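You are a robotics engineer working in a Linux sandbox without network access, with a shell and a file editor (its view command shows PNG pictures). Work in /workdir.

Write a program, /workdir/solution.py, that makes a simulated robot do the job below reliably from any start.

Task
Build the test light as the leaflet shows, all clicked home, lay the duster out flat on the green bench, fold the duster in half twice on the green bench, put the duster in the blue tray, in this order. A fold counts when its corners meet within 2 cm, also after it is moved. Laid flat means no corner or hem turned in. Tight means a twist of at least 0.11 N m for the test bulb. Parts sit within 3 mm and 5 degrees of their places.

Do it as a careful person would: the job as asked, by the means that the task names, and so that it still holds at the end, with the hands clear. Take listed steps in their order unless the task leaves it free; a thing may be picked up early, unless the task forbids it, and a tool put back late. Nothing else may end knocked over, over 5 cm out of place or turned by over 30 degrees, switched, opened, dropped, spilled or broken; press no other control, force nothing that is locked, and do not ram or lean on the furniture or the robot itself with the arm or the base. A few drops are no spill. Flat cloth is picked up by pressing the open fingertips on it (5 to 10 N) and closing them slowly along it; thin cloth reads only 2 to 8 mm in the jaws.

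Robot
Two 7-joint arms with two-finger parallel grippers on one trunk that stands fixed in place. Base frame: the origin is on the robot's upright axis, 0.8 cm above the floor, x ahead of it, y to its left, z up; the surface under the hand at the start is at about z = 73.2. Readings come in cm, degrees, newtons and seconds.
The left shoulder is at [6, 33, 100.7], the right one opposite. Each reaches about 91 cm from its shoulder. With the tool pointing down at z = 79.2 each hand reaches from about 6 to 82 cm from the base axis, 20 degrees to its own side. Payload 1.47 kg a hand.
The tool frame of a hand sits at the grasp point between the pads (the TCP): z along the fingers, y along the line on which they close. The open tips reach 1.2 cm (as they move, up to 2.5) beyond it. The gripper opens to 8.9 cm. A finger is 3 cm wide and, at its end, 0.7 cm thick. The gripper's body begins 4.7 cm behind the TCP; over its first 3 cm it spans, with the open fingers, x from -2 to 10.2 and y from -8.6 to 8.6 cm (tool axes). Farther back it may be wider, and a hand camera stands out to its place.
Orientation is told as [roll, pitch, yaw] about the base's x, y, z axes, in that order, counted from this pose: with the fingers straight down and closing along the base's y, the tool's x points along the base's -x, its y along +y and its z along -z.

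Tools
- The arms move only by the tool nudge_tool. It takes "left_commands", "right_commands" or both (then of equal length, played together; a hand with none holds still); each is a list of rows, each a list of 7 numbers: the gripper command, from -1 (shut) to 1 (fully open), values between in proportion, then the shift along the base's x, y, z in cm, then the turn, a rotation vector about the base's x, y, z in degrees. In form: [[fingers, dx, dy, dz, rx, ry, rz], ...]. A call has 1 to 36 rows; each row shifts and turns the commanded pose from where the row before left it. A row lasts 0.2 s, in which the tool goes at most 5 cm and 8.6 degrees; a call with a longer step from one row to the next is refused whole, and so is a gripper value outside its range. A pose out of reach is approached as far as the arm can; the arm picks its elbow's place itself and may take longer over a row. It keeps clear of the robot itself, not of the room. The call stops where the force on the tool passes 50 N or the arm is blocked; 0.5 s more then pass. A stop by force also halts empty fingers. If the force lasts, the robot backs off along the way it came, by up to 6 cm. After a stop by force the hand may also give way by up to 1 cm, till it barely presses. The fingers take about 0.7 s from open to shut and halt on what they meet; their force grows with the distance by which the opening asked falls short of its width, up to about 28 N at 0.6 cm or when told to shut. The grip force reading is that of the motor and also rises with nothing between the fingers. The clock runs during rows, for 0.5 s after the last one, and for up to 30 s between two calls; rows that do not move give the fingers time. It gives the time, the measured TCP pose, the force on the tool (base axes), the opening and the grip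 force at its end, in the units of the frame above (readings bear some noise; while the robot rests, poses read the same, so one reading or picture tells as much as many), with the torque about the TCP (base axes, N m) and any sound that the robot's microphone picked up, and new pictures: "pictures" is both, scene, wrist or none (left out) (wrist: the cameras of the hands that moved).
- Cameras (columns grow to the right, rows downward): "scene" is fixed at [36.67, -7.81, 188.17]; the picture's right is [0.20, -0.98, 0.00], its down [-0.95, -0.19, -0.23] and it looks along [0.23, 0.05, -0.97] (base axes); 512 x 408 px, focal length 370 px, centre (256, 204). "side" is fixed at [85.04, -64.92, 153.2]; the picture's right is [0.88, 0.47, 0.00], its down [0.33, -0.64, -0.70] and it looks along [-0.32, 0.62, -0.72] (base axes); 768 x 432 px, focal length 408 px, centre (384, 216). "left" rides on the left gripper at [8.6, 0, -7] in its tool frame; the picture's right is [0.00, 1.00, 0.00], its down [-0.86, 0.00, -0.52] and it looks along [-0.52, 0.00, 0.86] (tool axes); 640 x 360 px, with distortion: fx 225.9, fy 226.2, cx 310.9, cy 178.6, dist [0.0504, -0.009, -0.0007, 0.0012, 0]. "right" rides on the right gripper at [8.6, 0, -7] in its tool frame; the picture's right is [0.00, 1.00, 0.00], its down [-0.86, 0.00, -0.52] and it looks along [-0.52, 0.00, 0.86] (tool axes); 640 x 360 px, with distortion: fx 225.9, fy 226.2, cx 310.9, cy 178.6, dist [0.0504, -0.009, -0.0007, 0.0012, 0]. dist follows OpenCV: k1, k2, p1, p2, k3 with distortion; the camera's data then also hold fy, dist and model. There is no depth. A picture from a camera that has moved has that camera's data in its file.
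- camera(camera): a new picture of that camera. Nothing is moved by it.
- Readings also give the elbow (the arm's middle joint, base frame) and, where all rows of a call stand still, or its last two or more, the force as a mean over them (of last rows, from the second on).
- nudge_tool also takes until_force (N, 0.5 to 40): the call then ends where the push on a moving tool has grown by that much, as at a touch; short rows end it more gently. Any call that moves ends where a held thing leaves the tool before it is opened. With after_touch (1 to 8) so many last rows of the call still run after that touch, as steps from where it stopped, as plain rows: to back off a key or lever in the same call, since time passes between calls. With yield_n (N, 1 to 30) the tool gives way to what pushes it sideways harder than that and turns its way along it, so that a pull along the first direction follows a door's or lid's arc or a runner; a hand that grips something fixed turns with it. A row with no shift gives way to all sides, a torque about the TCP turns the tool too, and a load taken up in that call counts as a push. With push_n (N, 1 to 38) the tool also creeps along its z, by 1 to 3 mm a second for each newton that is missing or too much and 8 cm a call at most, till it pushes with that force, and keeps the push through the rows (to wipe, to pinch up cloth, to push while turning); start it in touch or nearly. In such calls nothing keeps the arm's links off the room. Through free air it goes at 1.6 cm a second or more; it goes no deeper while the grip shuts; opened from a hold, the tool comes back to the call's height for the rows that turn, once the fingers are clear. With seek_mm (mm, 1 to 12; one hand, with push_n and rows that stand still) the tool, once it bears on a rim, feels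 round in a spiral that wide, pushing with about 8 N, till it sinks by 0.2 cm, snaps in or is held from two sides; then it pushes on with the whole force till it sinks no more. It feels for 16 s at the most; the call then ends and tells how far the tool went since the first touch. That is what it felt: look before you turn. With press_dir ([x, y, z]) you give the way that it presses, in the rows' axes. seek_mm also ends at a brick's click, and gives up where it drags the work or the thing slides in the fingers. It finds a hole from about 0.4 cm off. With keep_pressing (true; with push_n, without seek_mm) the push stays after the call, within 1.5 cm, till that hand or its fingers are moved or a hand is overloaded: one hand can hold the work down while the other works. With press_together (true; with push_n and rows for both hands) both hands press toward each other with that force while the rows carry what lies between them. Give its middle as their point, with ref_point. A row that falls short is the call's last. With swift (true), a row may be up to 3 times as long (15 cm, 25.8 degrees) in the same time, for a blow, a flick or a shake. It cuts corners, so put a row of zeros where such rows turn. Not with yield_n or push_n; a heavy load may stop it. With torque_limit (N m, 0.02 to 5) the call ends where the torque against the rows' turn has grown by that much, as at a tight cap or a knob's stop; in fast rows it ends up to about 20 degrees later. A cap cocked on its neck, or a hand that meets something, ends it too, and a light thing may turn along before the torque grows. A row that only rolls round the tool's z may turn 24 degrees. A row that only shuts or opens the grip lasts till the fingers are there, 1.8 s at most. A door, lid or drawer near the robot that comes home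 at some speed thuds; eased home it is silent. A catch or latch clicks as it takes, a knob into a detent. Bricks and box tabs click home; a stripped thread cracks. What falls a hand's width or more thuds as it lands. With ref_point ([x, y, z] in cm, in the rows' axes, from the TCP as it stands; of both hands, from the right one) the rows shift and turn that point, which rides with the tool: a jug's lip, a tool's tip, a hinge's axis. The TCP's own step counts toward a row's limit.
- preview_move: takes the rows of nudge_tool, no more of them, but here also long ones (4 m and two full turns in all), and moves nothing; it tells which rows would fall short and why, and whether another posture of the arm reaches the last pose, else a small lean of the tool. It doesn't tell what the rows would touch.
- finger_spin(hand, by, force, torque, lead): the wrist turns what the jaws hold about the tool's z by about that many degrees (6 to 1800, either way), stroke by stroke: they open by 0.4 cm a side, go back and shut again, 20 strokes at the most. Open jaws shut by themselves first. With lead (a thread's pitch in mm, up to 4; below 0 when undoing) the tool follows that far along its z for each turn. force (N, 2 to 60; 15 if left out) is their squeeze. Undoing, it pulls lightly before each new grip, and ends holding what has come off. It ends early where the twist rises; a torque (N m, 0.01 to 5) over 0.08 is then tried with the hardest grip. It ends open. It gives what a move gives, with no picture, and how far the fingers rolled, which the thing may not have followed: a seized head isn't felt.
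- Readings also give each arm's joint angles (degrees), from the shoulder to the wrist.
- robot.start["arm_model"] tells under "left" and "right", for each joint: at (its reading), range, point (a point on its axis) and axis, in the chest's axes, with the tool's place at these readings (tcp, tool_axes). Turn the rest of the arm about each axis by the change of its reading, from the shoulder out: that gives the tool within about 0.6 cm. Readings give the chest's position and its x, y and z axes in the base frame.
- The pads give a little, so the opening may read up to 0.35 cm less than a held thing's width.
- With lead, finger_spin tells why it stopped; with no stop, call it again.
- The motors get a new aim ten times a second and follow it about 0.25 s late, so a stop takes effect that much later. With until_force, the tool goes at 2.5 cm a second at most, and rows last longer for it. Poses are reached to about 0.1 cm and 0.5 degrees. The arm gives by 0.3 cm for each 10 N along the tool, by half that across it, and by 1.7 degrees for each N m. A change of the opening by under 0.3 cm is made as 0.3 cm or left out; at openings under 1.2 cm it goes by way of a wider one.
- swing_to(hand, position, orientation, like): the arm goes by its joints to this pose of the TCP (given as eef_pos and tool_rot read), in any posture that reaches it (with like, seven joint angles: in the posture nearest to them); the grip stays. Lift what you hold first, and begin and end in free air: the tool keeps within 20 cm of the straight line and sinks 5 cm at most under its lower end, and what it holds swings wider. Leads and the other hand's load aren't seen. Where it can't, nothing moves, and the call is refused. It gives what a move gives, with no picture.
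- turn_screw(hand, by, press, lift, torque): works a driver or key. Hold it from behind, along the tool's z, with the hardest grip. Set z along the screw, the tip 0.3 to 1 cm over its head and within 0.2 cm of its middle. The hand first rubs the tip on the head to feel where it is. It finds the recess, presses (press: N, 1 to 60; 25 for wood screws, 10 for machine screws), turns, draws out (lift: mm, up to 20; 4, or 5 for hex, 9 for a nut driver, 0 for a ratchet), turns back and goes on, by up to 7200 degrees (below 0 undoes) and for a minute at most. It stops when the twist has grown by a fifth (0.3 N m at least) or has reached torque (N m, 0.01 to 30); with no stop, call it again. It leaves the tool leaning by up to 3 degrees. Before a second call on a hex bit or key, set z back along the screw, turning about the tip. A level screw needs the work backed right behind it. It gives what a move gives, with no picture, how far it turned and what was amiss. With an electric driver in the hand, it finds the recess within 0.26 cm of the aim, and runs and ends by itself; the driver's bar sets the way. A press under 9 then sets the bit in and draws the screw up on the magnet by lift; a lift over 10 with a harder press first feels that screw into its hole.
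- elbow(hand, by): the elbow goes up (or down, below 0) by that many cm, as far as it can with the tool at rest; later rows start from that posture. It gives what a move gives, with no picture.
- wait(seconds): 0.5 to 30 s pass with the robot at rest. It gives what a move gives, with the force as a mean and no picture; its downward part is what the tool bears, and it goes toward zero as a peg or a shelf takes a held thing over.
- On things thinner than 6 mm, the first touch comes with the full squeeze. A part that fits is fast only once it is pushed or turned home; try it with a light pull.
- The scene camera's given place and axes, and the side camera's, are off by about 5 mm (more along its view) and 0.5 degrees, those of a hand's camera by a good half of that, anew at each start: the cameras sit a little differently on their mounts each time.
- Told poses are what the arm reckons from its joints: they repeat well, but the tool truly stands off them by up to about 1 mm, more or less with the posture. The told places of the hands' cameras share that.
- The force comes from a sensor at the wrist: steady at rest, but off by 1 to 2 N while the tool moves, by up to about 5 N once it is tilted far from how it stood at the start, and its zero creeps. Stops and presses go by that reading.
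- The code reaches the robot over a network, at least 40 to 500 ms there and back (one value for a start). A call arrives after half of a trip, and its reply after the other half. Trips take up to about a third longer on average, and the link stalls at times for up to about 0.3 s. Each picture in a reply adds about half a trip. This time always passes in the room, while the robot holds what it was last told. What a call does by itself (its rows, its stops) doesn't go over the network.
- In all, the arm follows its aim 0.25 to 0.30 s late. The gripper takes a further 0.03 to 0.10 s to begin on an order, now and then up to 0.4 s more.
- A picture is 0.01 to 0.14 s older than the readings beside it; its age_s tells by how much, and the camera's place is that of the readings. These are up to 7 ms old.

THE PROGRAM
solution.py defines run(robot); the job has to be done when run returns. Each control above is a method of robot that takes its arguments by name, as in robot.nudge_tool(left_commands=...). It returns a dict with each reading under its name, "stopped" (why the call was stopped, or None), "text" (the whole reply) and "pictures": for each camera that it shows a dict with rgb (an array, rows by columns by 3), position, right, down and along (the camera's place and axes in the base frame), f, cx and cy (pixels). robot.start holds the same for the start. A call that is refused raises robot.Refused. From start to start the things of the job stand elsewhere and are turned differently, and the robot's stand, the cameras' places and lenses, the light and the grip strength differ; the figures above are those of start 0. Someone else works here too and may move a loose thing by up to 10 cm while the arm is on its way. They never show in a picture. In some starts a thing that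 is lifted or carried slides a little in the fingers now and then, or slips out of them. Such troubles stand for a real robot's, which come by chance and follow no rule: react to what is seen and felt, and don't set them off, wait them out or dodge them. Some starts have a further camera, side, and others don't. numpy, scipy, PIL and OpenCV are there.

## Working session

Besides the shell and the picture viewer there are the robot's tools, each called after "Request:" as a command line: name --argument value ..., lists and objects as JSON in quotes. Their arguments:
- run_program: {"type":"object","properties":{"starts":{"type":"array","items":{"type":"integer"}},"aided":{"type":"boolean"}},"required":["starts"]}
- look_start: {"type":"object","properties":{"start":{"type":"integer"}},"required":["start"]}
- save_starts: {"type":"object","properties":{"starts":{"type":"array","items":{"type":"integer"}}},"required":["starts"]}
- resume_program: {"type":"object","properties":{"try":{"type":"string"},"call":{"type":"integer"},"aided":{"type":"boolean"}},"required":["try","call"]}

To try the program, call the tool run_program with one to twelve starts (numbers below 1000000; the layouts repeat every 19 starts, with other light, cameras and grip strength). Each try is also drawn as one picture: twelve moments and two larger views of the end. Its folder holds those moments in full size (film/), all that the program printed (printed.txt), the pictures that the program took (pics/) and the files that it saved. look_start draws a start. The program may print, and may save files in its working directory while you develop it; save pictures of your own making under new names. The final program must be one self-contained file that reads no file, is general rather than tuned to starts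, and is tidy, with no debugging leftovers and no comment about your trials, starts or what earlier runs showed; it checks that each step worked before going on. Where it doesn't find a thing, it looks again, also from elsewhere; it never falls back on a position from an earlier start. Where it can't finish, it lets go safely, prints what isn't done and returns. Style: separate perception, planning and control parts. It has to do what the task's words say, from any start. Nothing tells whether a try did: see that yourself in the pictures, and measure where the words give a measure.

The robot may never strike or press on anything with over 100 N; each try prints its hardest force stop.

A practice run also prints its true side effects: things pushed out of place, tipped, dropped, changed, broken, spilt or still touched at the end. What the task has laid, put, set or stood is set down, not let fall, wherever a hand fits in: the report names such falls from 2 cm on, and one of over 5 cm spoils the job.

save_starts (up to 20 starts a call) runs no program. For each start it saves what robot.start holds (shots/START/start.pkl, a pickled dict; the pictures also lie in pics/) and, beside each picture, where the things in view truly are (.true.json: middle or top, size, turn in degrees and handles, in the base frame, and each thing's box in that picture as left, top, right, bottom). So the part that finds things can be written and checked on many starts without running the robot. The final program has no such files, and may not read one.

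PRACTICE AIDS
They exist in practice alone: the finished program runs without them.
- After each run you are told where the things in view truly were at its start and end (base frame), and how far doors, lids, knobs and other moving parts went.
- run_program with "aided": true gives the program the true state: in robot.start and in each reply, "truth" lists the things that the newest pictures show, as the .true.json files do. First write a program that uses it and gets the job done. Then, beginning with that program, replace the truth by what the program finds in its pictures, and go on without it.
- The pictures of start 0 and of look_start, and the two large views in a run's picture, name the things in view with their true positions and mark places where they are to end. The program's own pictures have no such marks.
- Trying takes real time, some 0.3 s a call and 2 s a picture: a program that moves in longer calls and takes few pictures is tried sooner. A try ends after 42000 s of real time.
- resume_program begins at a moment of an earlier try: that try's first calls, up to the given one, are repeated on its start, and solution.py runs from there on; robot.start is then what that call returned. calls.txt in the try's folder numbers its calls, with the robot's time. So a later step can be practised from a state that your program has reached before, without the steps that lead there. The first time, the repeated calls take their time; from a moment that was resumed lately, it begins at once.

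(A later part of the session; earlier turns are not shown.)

Request:
resume_program --try "074_start10" --call 101 --aided true

```text
start 10: the program ran to its end; ended at 394 s after 89 calls; force stops 0; side effects: none; picture: runs/113_start10/film.png
truly, at the start (base frame, cm): skirt ring middle [42.9, -14.4, 73.9], turned -165.0 degrees; bulb holder middle [73.3, -5.7, 75.0], turned 55.0 degrees; test bulb middle [46.6, 0.5, 75.0], turned 160.0 degrees; switch module middle [69.5, -13.2, 74.2], turned 115.0 degrees; fuse bridge middle [62.4, 3.1, 73.7], turned 36.0 degrees; pilot neon middle [49.5, -9.0, 73.7], turned 156.0 degrees; probe terminal middle [60.5, -23.7, 73.7], turned 92.0 degrees; duster middle [54.9, 20.9, 74.7], its own corners [[49.1, 29.4, 73.1], [50.1, 19.6, 73.2], [55.7, 14.1, 75.4], [60.2, 25.5, 73.1]], 30% lying open; green bench top [65.2, -29.4, 73.0], turned -98.0 degrees; blue tray top [61.2, 45.5, 73.4], turned -98.0 degrees; solder reel middle [50.1, -39.3, 77.4], turned -98.0 degrees; folded beige shorts middle [46.5, -41.3, 75.4], turned -97.0 degrees; folded beige shorts middle [44.5, -42.5, 73.8], turned -100.0 degrees; leaflet middle [89.4, -8.0, 86.3], turned -93.0 degrees; red tape middle [42.4, -46.7, 77.2], turned -98.0 degrees; dish middle [67.5, -47.9, 74.1], turned -98.0 degrees
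truly, at the end (base frame, cm): skirt ring middle [42.9, -14.4, 73.9], turned -165.0 degrees; bulb holder middle [73.3, -5.7, 75.0], turned 55.0 degrees; test bulb middle [47.5, -0.3, 75.0], turned -90.0 degrees; switch module middle [69.5, -13.2, 74.2], turned 115.0 degrees; fuse bridge middle [63.0, 1.5, 73.7], turned 1.0 degrees; pilot neon middle [49.5, -9.0, 73.7], turned 156.0 degrees; probe terminal middle [60.5, -23.7, 73.7], turned 92.0 degrees; duster middle [62.3, 44.7, 73.8], its own corners [[54.8, 39.3, 74.2], [55.0, 39.4, 74.0], [54.8, 39.5, 73.5], [54.6, 40.3, 74.2]], 26% lying open; green bench top [65.2, -29.4, 73.0], turned -98.0 degrees; blue tray top [61.2, 45.5, 73.4], turned -98.0 degrees; blue tray middle [61.2, 45.5, 74.4], turned -98.0 degrees; red tape middle [42.4, -46.7, 77.2], turned -98.0 degrees; folded beige shorts middle [46.5, -41.3, 75.4], turned -97.0 degrees; solder reel middle [50.1, -39.3, 77.4], turned -98.0 degrees; folded beige shorts middle [44.5, -42.5, 73.8], turned -100.0 degrees; dish middle [67.5, -47.9, 74.1], turned -98.0 degrees
The duster: there is no clear way for the hand; looking again.
```

```bash
cd /workdir && ./lg.sh 113 24 190; python dev/shots.py 113
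```

```text
look 10 #3 f0 0.97 v1 1 a0.98 -5.7 28.5 
 pinch0.2 0.310 0 #11 al -0.3 0.1 24.3 24.1 ac 13.8 -13.6 -13.7 13.6 z 0.1 0.1 0.5 0.2
 hem-0.1 -0.6 0.5 -0.40.2 0.2 #17 al -0.3 -0.3 -12.3 -13.0 ac 13.7 -12.2 -14.2 13.0 z 12.1 11.3 0.1 0.1
look 10 #26 f1 0.93 v5 1 a0.99 -6.7 28.  13.4 13.2 27.3 27.9 -6.5 -6.1 -6.7 -6.8 13.6 -13.2 -13.9 13.4
look 10 #35 f1 0.95 v6 1 a1.00 -10.2 24.1 13.6 13.2 27.9 27.8 -6.4 -6.1 -6.9 -6.8 13.9 -13.2 -13.8 13.6 oh1.4/1.3
 scoop #41 left 0.23 y24 z 2.6 1.8
 end x-1 2.4 -0.7 1.5 0.1
 land 0.2 lean30
look 10 #51 f2 1.89 v10 1 a1.02 -6.1 23.6 14.1 14.  13.6 13.4 -6.6 -5.8 -6.5 -6.6 -6.6 -6.4 -6.7 -5.7
look 10 #63 f2 1.71 v12 1 a1.02 -17. 30.1 14. 14. 13.5 13.4 -6.6 -6.0 -6.3 -6.7 -6.8 -6.6 -6.9 -5.8 oh1.4/1.2
 scoop #81 left 0.31 y30 z 3.4 3.1 2.1 1.8
 land 0.31 lean30
PRINT #85 The duster: there is no clear way for the hand; looking again.
```

View /workdir/m.png

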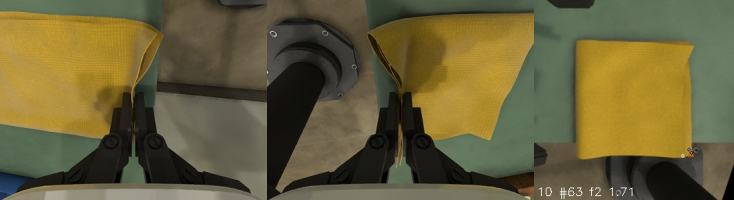

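```bash
cd /workdir && wc -l src/*.py && cat src/45_space.py
```

```text
   112 src/00_head.py
   173 src/10_models.py
   118 src/20_view.py
    65 src/24_board.py
    90 src/26_parts.py
    92 src/28_bench.py
    81 src/30_cloth.py
    62 src/40_arm.py
   155 src/45_space.py
   219 src/50_grasp.py
   199 src/55_fold.py
   243 src/60_hand.py
    96 src/70_cell.py
   257 src/75_build.py
   199 src/80_duster.py
    25 src/90_run.py
  2186 total
class Space:
    """The obstacles on the bench and the wall beside it, and ways for a hand among them."""

    def __init__(self, points, wall):
        self.points, self.wall = points.astype(np.float32), wall
        self.tree = cKDTree(points)

    def clearance(self, poses, opening, load=None):
        """Distance of the gripper and its load (points in the tool frame) from the obstacles, up to 3 cm."""
        boxes = gripper_boxes(opening).astype(np.float32)
        middles, halves = boxes.mean(1)[:, None], np.diff(boxes, axis=1) / 2
        bulk = np.concatenate([box(*corners) * [1, side, 1] for corners in boxes[2:] for side in (1, -1)])
        gaps = []
        for pose in poses:
            outline = apply(pose, bulk)
            gap = min(3.0, 3 * outline[:, 2].min(), self.wall - 1 - outline[:, 1].max())
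            local = (self.points - pose[:3, 3].astype(np.float32)) @ pose[:3, :3].astype(np.float32)
            local[:, 1] = np.abs(local[:, 1])
            local = local[(local[:, 2] < 5.5) & (local[:, 1] < 11.5) & (np.abs(local[:, 0] - 3) < 12)]
            beyond = np.abs(local - middles) - halves
            gap = (length(np.maximum(beyond, 0)) + np.minimum(beyond.max(-1), 0)).min(initial=gap)
            if load is not None:
                carried = apply(pose, load)
                gap = min(gap, carried[:, 2].min(), self.tree.query(carried, distance_upper_bound=3)[0].min())
            gaps.append(gap)
        return np.array(gaps)

    def elbow_room(self, hand, joints):
        """How far the arm's middle joints keep from the wall."""
        return self.wall - apply(inverse(hand.frame), hand.arm.chain(joints)[1][:, 2:6])[..., 1].max(1)

    def strain(self, hand, poses):
        """A cost for holding each pose: it grows near the arm's limits and is infinite beyond them."""
        joints, reached = hand.arm.solve(hand.frame @ np.asarray(poses))
        spare = np.minimum(joints - hand.arm.low, hand.arm.high - joints)
        spare[:, 3] = np.minimum(joints[:, 3] - 33, 179 - joints[:, 3])
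        cost = np.sum(np.maximum(30 - spare, 0) ** 2, 1) / 300
        return np.where(reached & (spare[:, 3] > 6) & (self.elbow_room(hand, joints) > 12.5), cost, np.inf)

    def cheapest(self, options, costs, opening, margin, roomy, lowest):
        """Index and cost of the cheapest option (a list of poses) that is clear of everything; a narrow gap costs more."""
        choice = None
        for index in np.argsort(costs):
            if costs[index] < lowest:
                gap = self.clearance(options[index], opening).min()
                cost = costs[index] + 3 * max(roomy - gap, 0)
                if gap >= margin and cost < lowest:
                    choice, lowest = index, cost
        return choice, lowest

    def best(self, hand, options, costs, opening, margin, roomy=1.0, lowest=np.inf):
        """Index and cost of the cheapest option that the hand reaches clear of everything."""
        options, costs = np.asarray(options), np.asarray(costs, float)
        order, choice = np.argsort(costs), None
        for first in range(0, len(order), 40):
            batch = order[first:first + 40]
            batch = batch[costs[batch] < lowest]
            if not len(batch):
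                break
            strains = self.strain(hand, options[batch].reshape(-1, 4, 4)).reshape(len(batch), -1).max(1)
            index, lowest = self.cheapest(options[batch], costs[batch] + strains, opening, margin, roomy, lowest)
            choice = choice if index is None else batch[index]
        return choice, lowest

    def passable(self, hand, postures, opening, margin, load=None):
        """Whether the hand keeps clear of the obstacles, and the elbow of the wall, in all the postures."""
        if postures is None:
            return False
        room, poses = self.elbow_room(hand, postures), inverse(hand.frame) @ hand.arm.chain(postures)[0]
        return room.min() > min(12, room[0] - 0.3) and self.clearance(poses, opening, load).min() >= margin

    def ways_up(self, hand, pose, joints, opening, load):
        """Poses in free air that the hand gets to from `pose` in a straight line, each with its usual posture."""
        margin = min(1.0, self.clearance([pose], opening, load)[0] - 0.25)
        inward, ways = at_height(-heading(hand.outward(pose[:3, 3])), 0), []
        for rise in [0] + [level - pose[2, 3] for level in (9, 12, 15, 19, 23, 28) if level > pose[2, 3] + 1]:
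            for slant in (0, 0.3, -0.3, 0.8):
                top = shifted(pose, rise * (UP + slant * inward))
                postures = hand.arm.follow(joints, hand.frame @ np.array(hand.way(pose, top, 1.5)))
                if self.passable(hand, postures, opening, margin, load):
                    ways.append((top, postures[-1]))
                    break
        return [way for way in ways if self.clearance(way[:1], opening, load)[0] > 2]

    def can_swing(self, hand, start, end, load):
        """Whether the way by the joints is clear between two stops, each a pose with its posture."""
        count = int(np.abs(start[1] - end[1]).max() / 7 + length((start[0] - end[0])[:3, 3]) / 3) + 2
        return self.passable(hand, np.linspace(start[1], end[1], count), hand.opening, 2, load)

    def detours(self, hand, goal):
        """Stops in the free air nearer to the shoulder, halfway round to the goal."""
        outwards = np.array([hand.outward(pose[:3, 3]) for pose in (hand.aim, goal)])
        roll = wrap([azimuth_and_lean(pose)[0] for pose in (hand.aim, goal)] - outwards).mean()
        poses = np.array([pose_of(at_height(hand.shoulder[:2] + heading(outward) * reach, 22), attitude(outward + roll))
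                          for reach in (48, 40) for outward in (outwards.mean(), *outwards)])
        return [(pose, posture) for pose, posture, reached in zip(poses, *hand.arm.solve(hand.frame @ poses)) if reached]

    def route(self, hand, goal, opening, load, direct):
        """The stops of the lowest clear way to the goal: straight up to the first, swings to the others, and down."""
        usual, final = hand.arm.solve(hand.frame @ np.array([hand.aim, goal]))[0]
        ups = (self.ways_up(hand, hand.aim, hand.read("joint angles"), hand.opening, load)
               or self.ways_up(hand, hand.aim, usual, hand.opening, load))
        downs = self.ways_up(hand, goal, final, opening, load)
        for stops in sorted(itertools.product(ups, downs), key=lambda stops: sum(pose[2, 3] for pose, _ in stops)):
            if direct and self.can_swing(hand, *stops, load):
                return stops
        for detour in self.detours(hand, goal):
            up, down = (next((end for end in ends if self.can_swing(hand, end, detour, load)), None) for ends in (ups, downs))
            if up and down:
                return up, detour, down
        raise Mishap("there is no clear way for the hand")

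    def parking(self, hand):
        """A pose in which the hand is out of the other one's way."""
        poses = np.array([pose_of(at_height(hand.shoulder[:2] + heading(angle) * reach, 25), attitude(angle))
                          for angle in range(-45, 46, 5) for reach in (38, 45)])
        costs = np.abs(poses[:, 1, 3] - (50 if hand.side == "left" else -42)) / 5 + np.maximum(poses[:, 0, 3] + 12, 0) / 8
        choice, _ = self.best(hand, poses[:, None], costs, FULL_OPENING, 2.5)
        if choice is None:
            raise Mishap("there is no room to park the hand")
        return poses[choice]

    def hides(self, eyes, target):
        """Whether an obstacle stands between each eye and the target."""
        lines = target + unit(eyes - target)[:, None] * np.arange(1.5, 14, 0.5)[:, None]
        return self.tree.query(lines, distance_upper_bound=1)[0].min(1) < 0.9

    def viewpoint(self, hand, points, distance, direction=UP, roll=None):
        """A tool pose from which the camera sees the points, from about that distance and direction."""
        target = np.mean(points, 0)
        outward, camera = hand.outward(target), hand.camera_model()
        unhidden = cv2.erode(camera.unhidden, np.ones((15, 15), np.uint8))
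        sights = unit([(x, y, 1) for x in (0, -0.4, 0.4) for y in (-0.2, -0.42, 0.03)]) @ hand.mount[:3, :3].T
        present = wrap(azimuth_and_lean(hand.aim)[0] - outward)
        poses, costs = [], []
        for azimuth in range(-140, 141, 20):
            side, away = heading(outward + azimuth), heading(outward)
            turning = abs(azimuth - present) / 150 if roll is None else abs(azimuth - roll) / 25
            for lean, sight, far in itertools.product((0 * side, 18 * side, 35 * side, -15 * side, 20 * away, 38 * away),
                                                      sights, (1, 1.25)):
                rotation = attitude(outward + azimuth, lean)
                ray = rotation @ sight
                poses.append(pose_of(target - ray * distance * far - rotation @ hand.mount[:3, 3], rotation))
                costs.append(turning + length(lean) / 70 + 12 * length(ray + unit(direction)) ** 2 + 5 * (far - 1)
                             + abs(sight[1]))
        poses, costs = np.array(poses), np.array(costs)
        seen = camera.sample(unhidden, (np.asarray(points) - poses[:, None, :3, 3]) @ poses[:, :3, :3]).mean(1)
        costs += 3 * self.hides((poses @ hand.mount)[:, :3, 3], target) + 40 * (1 - seen)
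        costs[poses[:, 2, 3] < 6] = np.inf
        choice, _ = self.best(hand, poses[:, None], costs, FULL_OPENING, 1.5)
        if choice is None:
            raise Mishap("the hand's camera can't be brought there")
        return poses[choice]
```

```bash
cd /workdir && cat src/80_duster.py
```

```text
class Folder:
    """Lays the duster out flat, folds it twice and puts it in the tray. It looks at the duster before each step."""

    TUGS = np.array([(1, 1), (-1, -1), (1, -1), (-1, 1)])

    def __init__(self, cell):
        self.cell, self.scene, self.hand = cell, cell.scene, cell.use(cell.left)
        self.folds, self.tugs = [], 0
        self.survey()
        self.place = self.last_seen = folding_place(self.scene, cell.hands)

    def survey(self):
        """Looks over the bench between the board and the wall."""
        views, wall = [], self.scene.high[1]
        for x, y in ((0, 8), (14, 27), (-10, 30), (-3, wall - 15), (8, wall - 20), (-12, wall - 20)):
            try:
                views.append(self.cell.look(self.hand, slab(24, 24, 0, 1) + (x, y, 0), 34))
                if len(views) > 3:
                    return self.scene.update_duster_side(views)
            except Mishap as mishap:
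                print(f"Looking for the tray: {mishap}.")
        raise Failure("the blue tray is nowhere to be seen")

    def find_tray(self):
        """Looks for the tray where it was, and else all over."""
        try:
            self.scene.update_tray([self.cell.look(self.hand, apply(self.scene.tray, TRAY * 1.15), 32)])
        except Mishap:
            self.survey()

    def finish(self):
        for _ in self.cell.rounds(45):
            try:
                duster = self.look()
                if not is_folded(duster, self.folds):
                    self.folds = []
                    self.spread(duster)
                elif not self.folds:
                    self.fold_first(duster)
                elif len(self.folds) == 1:
                    self.fold_second(duster)
                else:
                    self.find_tray()
                    if self.is_in_tray(duster.points):
                        return
                    self.stow(duster)
            except Mishap as mishap:
                print(f"The duster: {mishap}; looking again.")
                for hand in self.cell.hands:
                    hand.let_go()
        raise Failure("the duster won't take its shape")

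    def is_in_tray(self, places):
        return np.abs(apply(inverse(self.scene.tray), at_height(places, 0))).max() < TRAY_SIDE / 2

    def level(self):
        """The height of the duster's outline."""
        return 0.15 + 0.2 * len(self.folds) + TRAY_FLOOR * self.is_in_tray(self.last_seen)

    def look(self):
        """The duster's whole outline, from above the place where it should be or else from wherever it is found."""
        hand, side = self.cell.use(self.hand), (34, 30, 19)[len(self.folds)]
        elsewhere = iter([self.place, self.scene.tray[:2, 3], (10, 10), (-10, 10), (15, 40)])
        area, views = slab(side, side, 0, 0) + at_height(self.last_seen, 0), []
        for _ in range(9):
            views.append(self.cell.look(hand, area, 5 + side))
            duster = Outline.find(views, "yellow", self.level(), (self.scene.low[0] - 4, -10), (30, self.scene.high[1]))
            if not duster:
                area = slab(side, side, 0, 0) + at_height(next(elsewhere, self.place), 0)
            elif len(duster.hidden):
                area = at_height(duster.hidden[::8, None] + 2 * self.TUGS, 0).reshape(-1, 3)
            else:
                self.last_seen = duster.middle
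                return duster
        raise Failure("the duster is nowhere to be seen")

    def check_unmoved(self, hand, duster):
        hand.rest()
        if not duster.is_seen_in(hand.view(), "yellow", self.level()):
            raise Mishap("it has moved")

    def spread(self, duster):
        """Drags the next corner out; what trails behind it is drawn flat."""
        way = self.TUGS[self.tugs % 4]
        self.tugs += 1
        self.tug(duster, way, self.place + way * (16.5, 13.5))

    def tug(self, duster, way, goal):
        space = self.scene.space()
        self.drag(space, plan_tug(space, self.hand, duster, way, np.maximum(goal, self.scene.low + 1.7)), TUG_OPENING)
        self.last_seen = self.place

    def drag(self, space, poses, opening):
        """Comes down from the first pose, slides through the next ones under a light push, and goes up to the last."""
        hand, (above, *way, clear) = self.hand, poses
        hand.travel(space, above, opening)
        hand.move(way[0], step=2.5)
        path = [way[0]] * 4 + [pose for start, end in zip(way, way[1:]) for pose in hand.way(start, end, 2)]
        Team(hand).play([[hand.row(start, end)] for start, end in zip(path, path[1:])], push=4)
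        hand.move(raised(hand.pose, 2), clear, step=3)

    def fold_first(self, duster):
        """Folds the flat duster with both hands, or drags it toward its place if they can't do that where it is.

        The duster is swung along briskly as it lands, so that its lower end trails.
        """
        lay = plan_first_fold(self.scene, self.scene.space(), self.cell.hands, duster.corners())
        if not lay:
            goals = self.place + self.TUGS * DUSTER_SIDE / 2
            lags = [goal @ way - (duster.points @ way).max() for goal, way in zip(goals, self.TUGS)]
            return self.tug(duster, self.TUGS[np.argmax(lags)], goals[np.argmax(lags)])
        team = self.pinch(duster, lay)
        team.move(*lay.stations[1:4], step=2.5)
        team.move(*lay.stations[4:6], step=4.99)
        team.move(lay.stations[6], step=1.8)
        offsets = self.find_hem(team.hands, lay.hem, -lay.along)
        skews = np.outer((offsets - offsets.mean(0)) @ lay.along, lay.along) * (1 - 2 * NIP_INSET / DUSTER_SIDE)
        over, down, clear = pose_of(at_height(offsets.mean(0) + skews, 0)) @ lay.stations[7:]
        team.move(over, down, step=1.5)
        self.folds.append(lay.along)
        self.last_seen = lay.hem.mean(0) + lay.along * DUSTER_SIDE / 4
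        team.fingers(1.3, 2.5, 4, 5.5, 5.8)
        team.move(raised(down, 3), step=1.5)
        pats = [shifted(down, at_height(run * lay.along, rise)) for run in (3, 1.5, 0) for rise in (2, 0.3, -0.25, -0.26, 2)]
        team.move(*pats, clear, opening=1.3, step=1.5)

    def pinch(self, duster, lay):
        """Pinches up a corner with each hand."""
        space, team, self.cell.parked = self.scene.space(), Team(*self.cell.hands), []
        for hand, pose in zip(team.hands, lay.stations[0]):
            hand.travel(space, raised(pose, 5), NIP_OPENING)
        self.check_unmoved(self.hand, duster)
        team.move(lay.stations[0], step=2.5)
        team.fingers(NIP_OPENING, NIP_OPENING, *np.linspace(NIP_OPENING, 1.3, 7), 0, 0, push=6)
        if not all(0.1 < hand.opening < 1.3 for hand in team.hands):
            team.fingers(1.3, 2.5, 4, 4)
            raise Mishap("it can't be pinched")
        return team

    def find_hem(self, hands, places, outward):
        """How far the corners of the hem that is on the bench lie from their planned places."""
        hands[0].rest()
        outline = Outline.find([hand.view() for hand in hands], "yellow", 0.15, places.min(0) - 12, places.max(0) + 12)
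        corners = [outline and outline.corner_near(place, unit(place - places.mean(0)) + outward) for place in places]
        if any(corner is None for corner in corners):
            raise Mishap("it doesn't lie as it should")
        return corners - places

    def fold_second(self, duster):
        lengthwise, (along, left) = duster.axes(self.folds[0])[1], duster.axes()
        carry = self.scoop(duster, plan_second_fold, [lengthwise, -lengthwise])
        if carry:
            offset = self.find_hem([carry.hand], carry.hem + np.outer((1, -1), left) * DUSTER_SIDE / 4, along).mean(0)
            self.folds.append(-along)
            self.last_seen = carry.hem - along * DUSTER_SIDE / 4
            self.land(carry, offset)

    def stow(self, duster):
        carry = self.scoop(duster, plan_stow, [duster.axes(fold)[0] for fold in self.folds])
        if carry:
            self.last_seen = self.scene.tray[:2, 3]
            self.land(carry, (0, 0))

    def scoop(self, duster, plan, ways):
        """Lifts the duster by a hem that juts over the front edge, and returns the carry that is under way.

        One of the ways has to point to the back for that. Else the duster is only dragged into place.
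        """
        angles, ends, shut = -bearing(ways), duster.ends(), len(Carry.SCOOP)
        is_ready = np.abs(angles).min() < 5 and abs(self.scene.low[0] - OVERHANG + 0.2 - ends[0, 0]) < 0.45
        carry = is_ready and plan(self.scene, self.cell.hands, ends)
        if not carry:
            return self.bring_to_edge(duster, plan, angles)
        hand = self.cell.use(carry.hand)
        hand.travel(self.scene.space(), carry.poses[0], carry.openings[0])
        self.check_unmoved(hand, duster)
        hand.move(carry.poses[1], step=2)
        hand.glide(carry.poses[2:shut], carry.openings[2:shut], 0.8)
        if hand.opening < 0.1:
            raise Mishap("its hem wasn't caught")
        hand.move(*carry.poses[shut:shut + 3], step=1.8)
        return carry

    def bring_to_edge(self, duster, plan, angles):
        """Turns the duster by one of the angles where there is room for that, and slides it to the front edge."""
        space, size = self.scene.space(), length(np.subtract(*duster.ends(heading(-angles[0]))))
        place = scooping_place(self.scene, self.cell.hands, plan, size)
        way = [place] if np.abs(angles).min() < 10 else [(place[0] + 4, self.place[1]), place + (3, 0), place]
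        poses, angle = plan_turn(space, self.hand, duster.middle, way, angles)
        self.drag(space, poses, TURN_OPENING)
        self.folds, self.last_seen = [heading(bearing(fold) + angle) for fold in self.folds], place

    def land(self, carry, offset):
        top = len(Carry.SCOOP) + 3
        poses, openings = shifted(carry.poses[top:], at_height(offset, 0)), carry.openings[top:]
        carry.hand.glide(poses[:-5], openings[:-5], 1.8)
        carry.hand.glide(poses[-5:], openings[-5:], 1.2)
```

```bash
cd /workdir && cat src/55_fold.py
```

```text
def cloth_poses(space, hand, tips, attitudes, opening, margin=0.5):
    """The easiest poses that bring the fingertips' lowest edge through the points, or None, and their cost.

    `attitudes` offers an azimuth, a lean and a cost for the whole way.
    Off the surface, the hand leans along its arm where that eases its reach.
    """
    best, lowest, easings = None, np.inf, np.array([0, 8, -8, 16, -16, 26, -26, 38, -38])
    leans = easings[:, None, None] * heading(hand.outward(tips)) * (tips[:, 2:] > 1)
    for azimuth, lean, cost in sorted(attitudes, key=lambda offer: offer[2]):
        if cost >= lowest:
            break
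        rotations = np.array([[attitude(azimuth, lean + more) for more in row] for row in leans])
        to_middle = UP * np.abs(rotations[..., 2, :1]) + at_height(lean / max(length(lean), 12), 0)
        poses, chosen = tips_at(tips + PAD_HALF_WIDTH * to_middle, rotations, opening), []
        costs = space.strain(hand, poses.reshape(-1, 4, 4)).reshape(poses.shape[:2]) / 2 + np.abs(easings)[:, None] / 24
        for station in range(len(tips)) if cost + costs.min(0).sum() < lowest else ():
            choice, effort = space.cheapest(poses[:, station, None], costs[:, station], opening, margin, 1.2, lowest - cost)
            if choice is None:
                break
            chosen, cost = chosen + [poses[choice, station]], cost + effort
        if len(chosen) == len(tips):
            best, lowest = np.array(chosen), cost
    return best, lowest


def plan_tug(space, hand, duster, way, goal):
    """Poses that press on the duster's corner that points that way, and drag it to the goal or as near as is clear."""
    liking = duster.points @ unit(way) + 10 * duster.sharpness
    for _ in range(6):
        index = np.argmax(liking)
        start = duster.points[index] + 1.4 * duster.inward[index]
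        liking[length(duster.points - start) < 2.5] = -np.inf
        outward = heading(hand.outward(start))
        attitudes = [(bearing(goal - start) + flip + angle, outward * lean, abs(angle) / 30 + abs(lean) / 8)
                     for flip in (0, 180) for angle in (0, 30, -30, 60, -60, 90) for lean in (0, 12, -12, 24, -24, 36)]
        for share in (1, 0.9, 0.8, 0.6):
            way_along = np.linspace(start, start + share * (goal - start), 6)
            tips = at_height(way_along[[0, *range(6), -1]], [7] + [PRESS_HEIGHT] * 6 + [7])
            poses, _ = cloth_poses(space, hand, tips, attitudes, TUG_OPENING, margin=0.8)
            if poses is not None:
                return poses[[0, 1, -2, -1]]
    raise Mishap("there is no room to drag it")


def plan_turn(space, hand, middle, way, angles):
    """Poses that press on the duster's middle and slide it along the way, and the angle that they turn it by on the first leg."""
    tips = at_height([middle, middle, *way, way[-1]], [7] + [PRESS_HEIGHT] * (len(way) + 1) + [7])
    offers = []
    for angle, azimuth in itertools.product(angles, range(0, 360, 20)):
        azimuths = azimuth + angle * (np.arange(len(tips)) > 1)
        if keeps_off_stops(hand, tips, azimuths):
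            offers.append((tips_at(tips, np.array([attitude(one) for one in azimuths]), TURN_OPENING), angle))
    choice, _ = space.best(hand, [poses for poses, _ in offers], [abs(angle) / 30 for _, angle in offers], TURN_OPENING, 0.5)
    if choice is None:
        raise Mishap("there is no room to turn it")
    return offers[choice]


def keeps_off_stops(hand, places, azimuths):
    """Whether the wrist can follow the azimuths through the places without unwinding."""
    return np.ptp(np.round((azimuths - hand.outward(places)) / 360)) == 0


def easiest(plans):
    return min(filter(None, plans), key=lambda plan: plan.cost, default=None)


@dataclass
class Lay:
    """How both hands pinch up the open duster and lay it down in half. Each station has a pose for each hand."""

    stations: np.ndarray
    along: np.ndarray
    hem: np.ndarray
    cost: float


def plan_lay(scene, space, hands, held, free):
    """Both hands lift the duster by the `held` hem, lay its lower half down and bring that hem back over it. Or None."""
    along, left, pleat = unit((free - held).sum(0)), unit(held[0] - held[1]), NIP_DEPTH + NIP_OPENING / 2
    line, hang, land, best = held + NIP_DEPTH * unit(free - held), DUSTER_SIDE - pleat, HEM_RUN + pleat - 0.1, None
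    runs, heights = np.transpose([(0, hang + 2.8), (0, hang + 1.5), (4, hang - 0.8), (8, hang - 3.7), (15.5, hang - 12.5),
                                  (land, 2.3), (land, 0.5), (land + 4, 6)])
    attitudes = [(bearing(left), left * lean, abs(lean) / 4) for lean in (0, 7, -7, 14, -14, 21, -21, 28)]
    for start in (2, -1, 5, -4, 8, 11):
        swept = np.linspace(*line, 15)[:, None] + (start + np.arange(18)[:, None]) * along
        room = min(space.tree.query(at_height(swept, 0.5))[0].min(), swept[..., 0].min() - scene.low[0] - 1)
        stations, cost = [], abs(start - 2) / 6 + max(2 - room, 0) if room > 0.3 else np.inf
        for hand, inward, end in zip(hands, (-left, left), line):
            if cost < (best.cost if best else np.inf):
                tips = end + NIP_INSET * inward + np.outer([0, start / 3, *(start + runs)], along)
                poses, effort = cloth_poses(space, hand, at_height(tips, [PRESS_HEIGHT, 11, *heights]), attitudes, NIP_OPENING)
                stations, cost = stations + [poses], cost + effort
        if cost < (best.cost if best else np.inf):
            best = Lay(np.stack(stations, 1), along, line + (start + HEM_RUN) * along, cost)
    return best


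def plan_first_fold(scene, space, hands, corners):
    return easiest(plan_lay(scene, space, hands, *hems) for hems in (corners, corners[::-1]))


def folding_place(scene, hands):
    """Where between the board and the tray the open duster is easiest to fold, even if it lies a little askew."""
    space = scene.space()
    roomiest = np.array([scene.low[0] + 21, (BOARD_SIZE[1] / 2 + scene.tray[1, 3] - TRAY_SIDE / 2) / 2])
    best, lowest = roomiest, np.inf
    for offset in (0, -2, 3, -4, 6):
        place = roomiest + (offset, 0)
        if abs(offset) < lowest:
            lays = [plan_first_fold(scene, space, hands, SQUARE @ turn(UP * yaw)[:2, :2] + place) for yaw in (-8, 8)]
            cost = abs(offset) + sum(lay.cost if lay else 30 for lay in lays)
            if cost < lowest:
                best, lowest = place, cost
    return best


@dataclass
class Carry:
    """How a hand scoops up a hem at the bench's front edge, and lays the duster down from it.

    Its lower finger dips below the edge, meets the hem and turns it up, so that the fingers take all layers by their faces.
    A station gives that fingertip's run from the hem into the duster, its height, the fingers' lean and their opening.
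    """

    hand: object
    poses: np.ndarray
    openings: np.ndarray
    hem: np.ndarray
    cost: float

    SCOOP = [(-0.8, 5, 20, 8.8), (-0.8, -2, 20, 8.8), (OVERHANG - 0.3, -2, 20, 8.8), (OVERHANG - 0.3, 1.3, 20, 8.8),
             (2.9, 1.3, 10, 1.3), (3.4, 1.3, 10, 0), (3.5, 1.4, 10, 0)]

    @staticmethod
    def landing(lean):
        return [(8.3, 8.8, 0.8 * lean, 0), (4.3, 5, lean, 0), (2.3, 2.5, lean, 0), (2.1, 1, lean, 0), (0.9, 1, lean, 1.3),
                (-1.2, 1, lean, RELEASE_OPENING), (-0.5, 7, 0.7 * lean, RELEASE_OPENING)]


def hem_poses(hem, along, azimuth, stations):
    """The tool poses for stations of a carry; from its hem, the duster lies in the direction `along`."""
    runs, heights, leans, openings = np.transpose(stations)[..., None]
    rotations = np.array([attitude(azimuth, lean * along) for lean in leans])
    across = rotations[:, :, 1] * np.sign(rotations[0, :2, 1] @ along)
    return tips_at(hem + runs * at_height(along, 0) + heights * UP + across * openings / 2, rotations, openings)


def plan_carry(scene, hands, carriers, ends, rise, fall, landings, cost=0.0):
    """The easiest carry by one of the carriers, or None. The runs and heights of `rise` and `fall` lead from scoop to landing.

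    Each landing offers a place for the hem, the direction in which the duster is to lie from there, and the hand's swivel.
    """
    space = scene.space(more=[apply(inverse(hand.frame), STAND + hand.arm.shoulder) for hand in hands])
    hem, along = np.array([scene.low[0] - OVERHANG, ends[0, 1], 0]), unit(ends[1] - ends[0])
    leans, rise, carries = np.array([30, 24, 18, 12, 6]), Carry.SCOOP + [(*station, 0, 0) for station in rise], []
    falls = [[(*station, 0.6 * lean, 0) for station in fall] + Carry.landing(lean) for lean in leans]
    for hand, azimuth in itertools.product(carriers, bearing(along) + (90, -90)):
        scoop = hem_poses(hem, along, azimuth, rise)
        _, effort = space.best(hand, [scoop], [cost], FULL_OPENING, 0.3)
        if effort == np.inf or not keeps_off_stops(hand, scoop[:, :3, 3], azimuth):
            continue
        for place, way, swivel in landings:
            options = [hem_poses(place, way, azimuth + swivel, stations) for stations in falls]
            costs = effort + abs(wrap(swivel)) / 90 + (30 - leans) ** 2 / 50
            choice, total = space.best(hand, options, costs, RELEASE_OPENING, 0.2, 0.5)
            if choice is not None and keeps_off_stops(hand, options[choice][:, :3, 3], azimuth + swivel):
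                openings = np.array(rise + falls[choice])[:, 3]
                carries.append(Carry(hand, np.concatenate([scoop, options[choice]]), openings, place[:2], total))
    return easiest(carries)


def plan_second_fold(scene, hands, ends):
    """One hand takes the strip's near end over to its far end. If that is far off, it draws the strip nearer as it rises."""
    back = unit(ends[0] - ends[1])
    return easiest(plan_carry(scene, hands, hands, ends, [(5.4 - pull / 2, 5), (8.5 - pull, 10), (13.7 - pull, 10.5)], [],
                              [(at_height(ends[1] + pull * back, 0), back, 0)], pull ** 2 / 30) for pull in (0, 5, 9, 13))


def plan_stow(scene, hands, ends):
    """The hand beside the tray lifts the folded duster, and lays it in the tray with its crease first, either side up."""
    ways, size = heading(bearing(scene.tray[:3, 0]) + np.arange(0, 360, 90)), DUSTER_SIDE / 2
    landings = [(at_height(scene.tray[:2, 3] - (size / 2 - 1.3) * way, TRAY_FLOOR), way, bearing(way) - bearing(ends[1] - ends[0]) + over)
                for way in ways for over in (0, 180)]
    return plan_carry(scene, hands, hands[:1], ends, [(5.4, 5), (9, 10), (size, 17)], [(size, 17), (size, 13)], landings)


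def scooping_place(scene, hands, plan, size):
    """Where at the front edge the plan is easiest to carry out, for a duster of that length, even if it lies a little aside."""
    space, ys, costs = scene.space(), np.arange(0, scene.tray[1, 3], 2), []
    places = np.stack([np.full_like(ys, scene.low[0] - OVERHANG + size / 2), ys], 1)
    body = grid((-size / 2, -DUSTER_SIDE / 4), (size / 2, DUSTER_SIDE / 4), 1)
    for place in places:
        is_free = space.tree.query(at_height(place + body, 0.5))[0].min() > 0.7
        carry = is_free and plan(scene, hands, place + np.outer((-size / 2, size / 2), (1, 0)))
        costs.append(carry.cost if carry else 40 if is_free else 100)
    return places[1 + np.argmin(np.convolve(costs + np.abs(ys - ys.mean()) / 8, (1, 3, 1), "valid"))]
```

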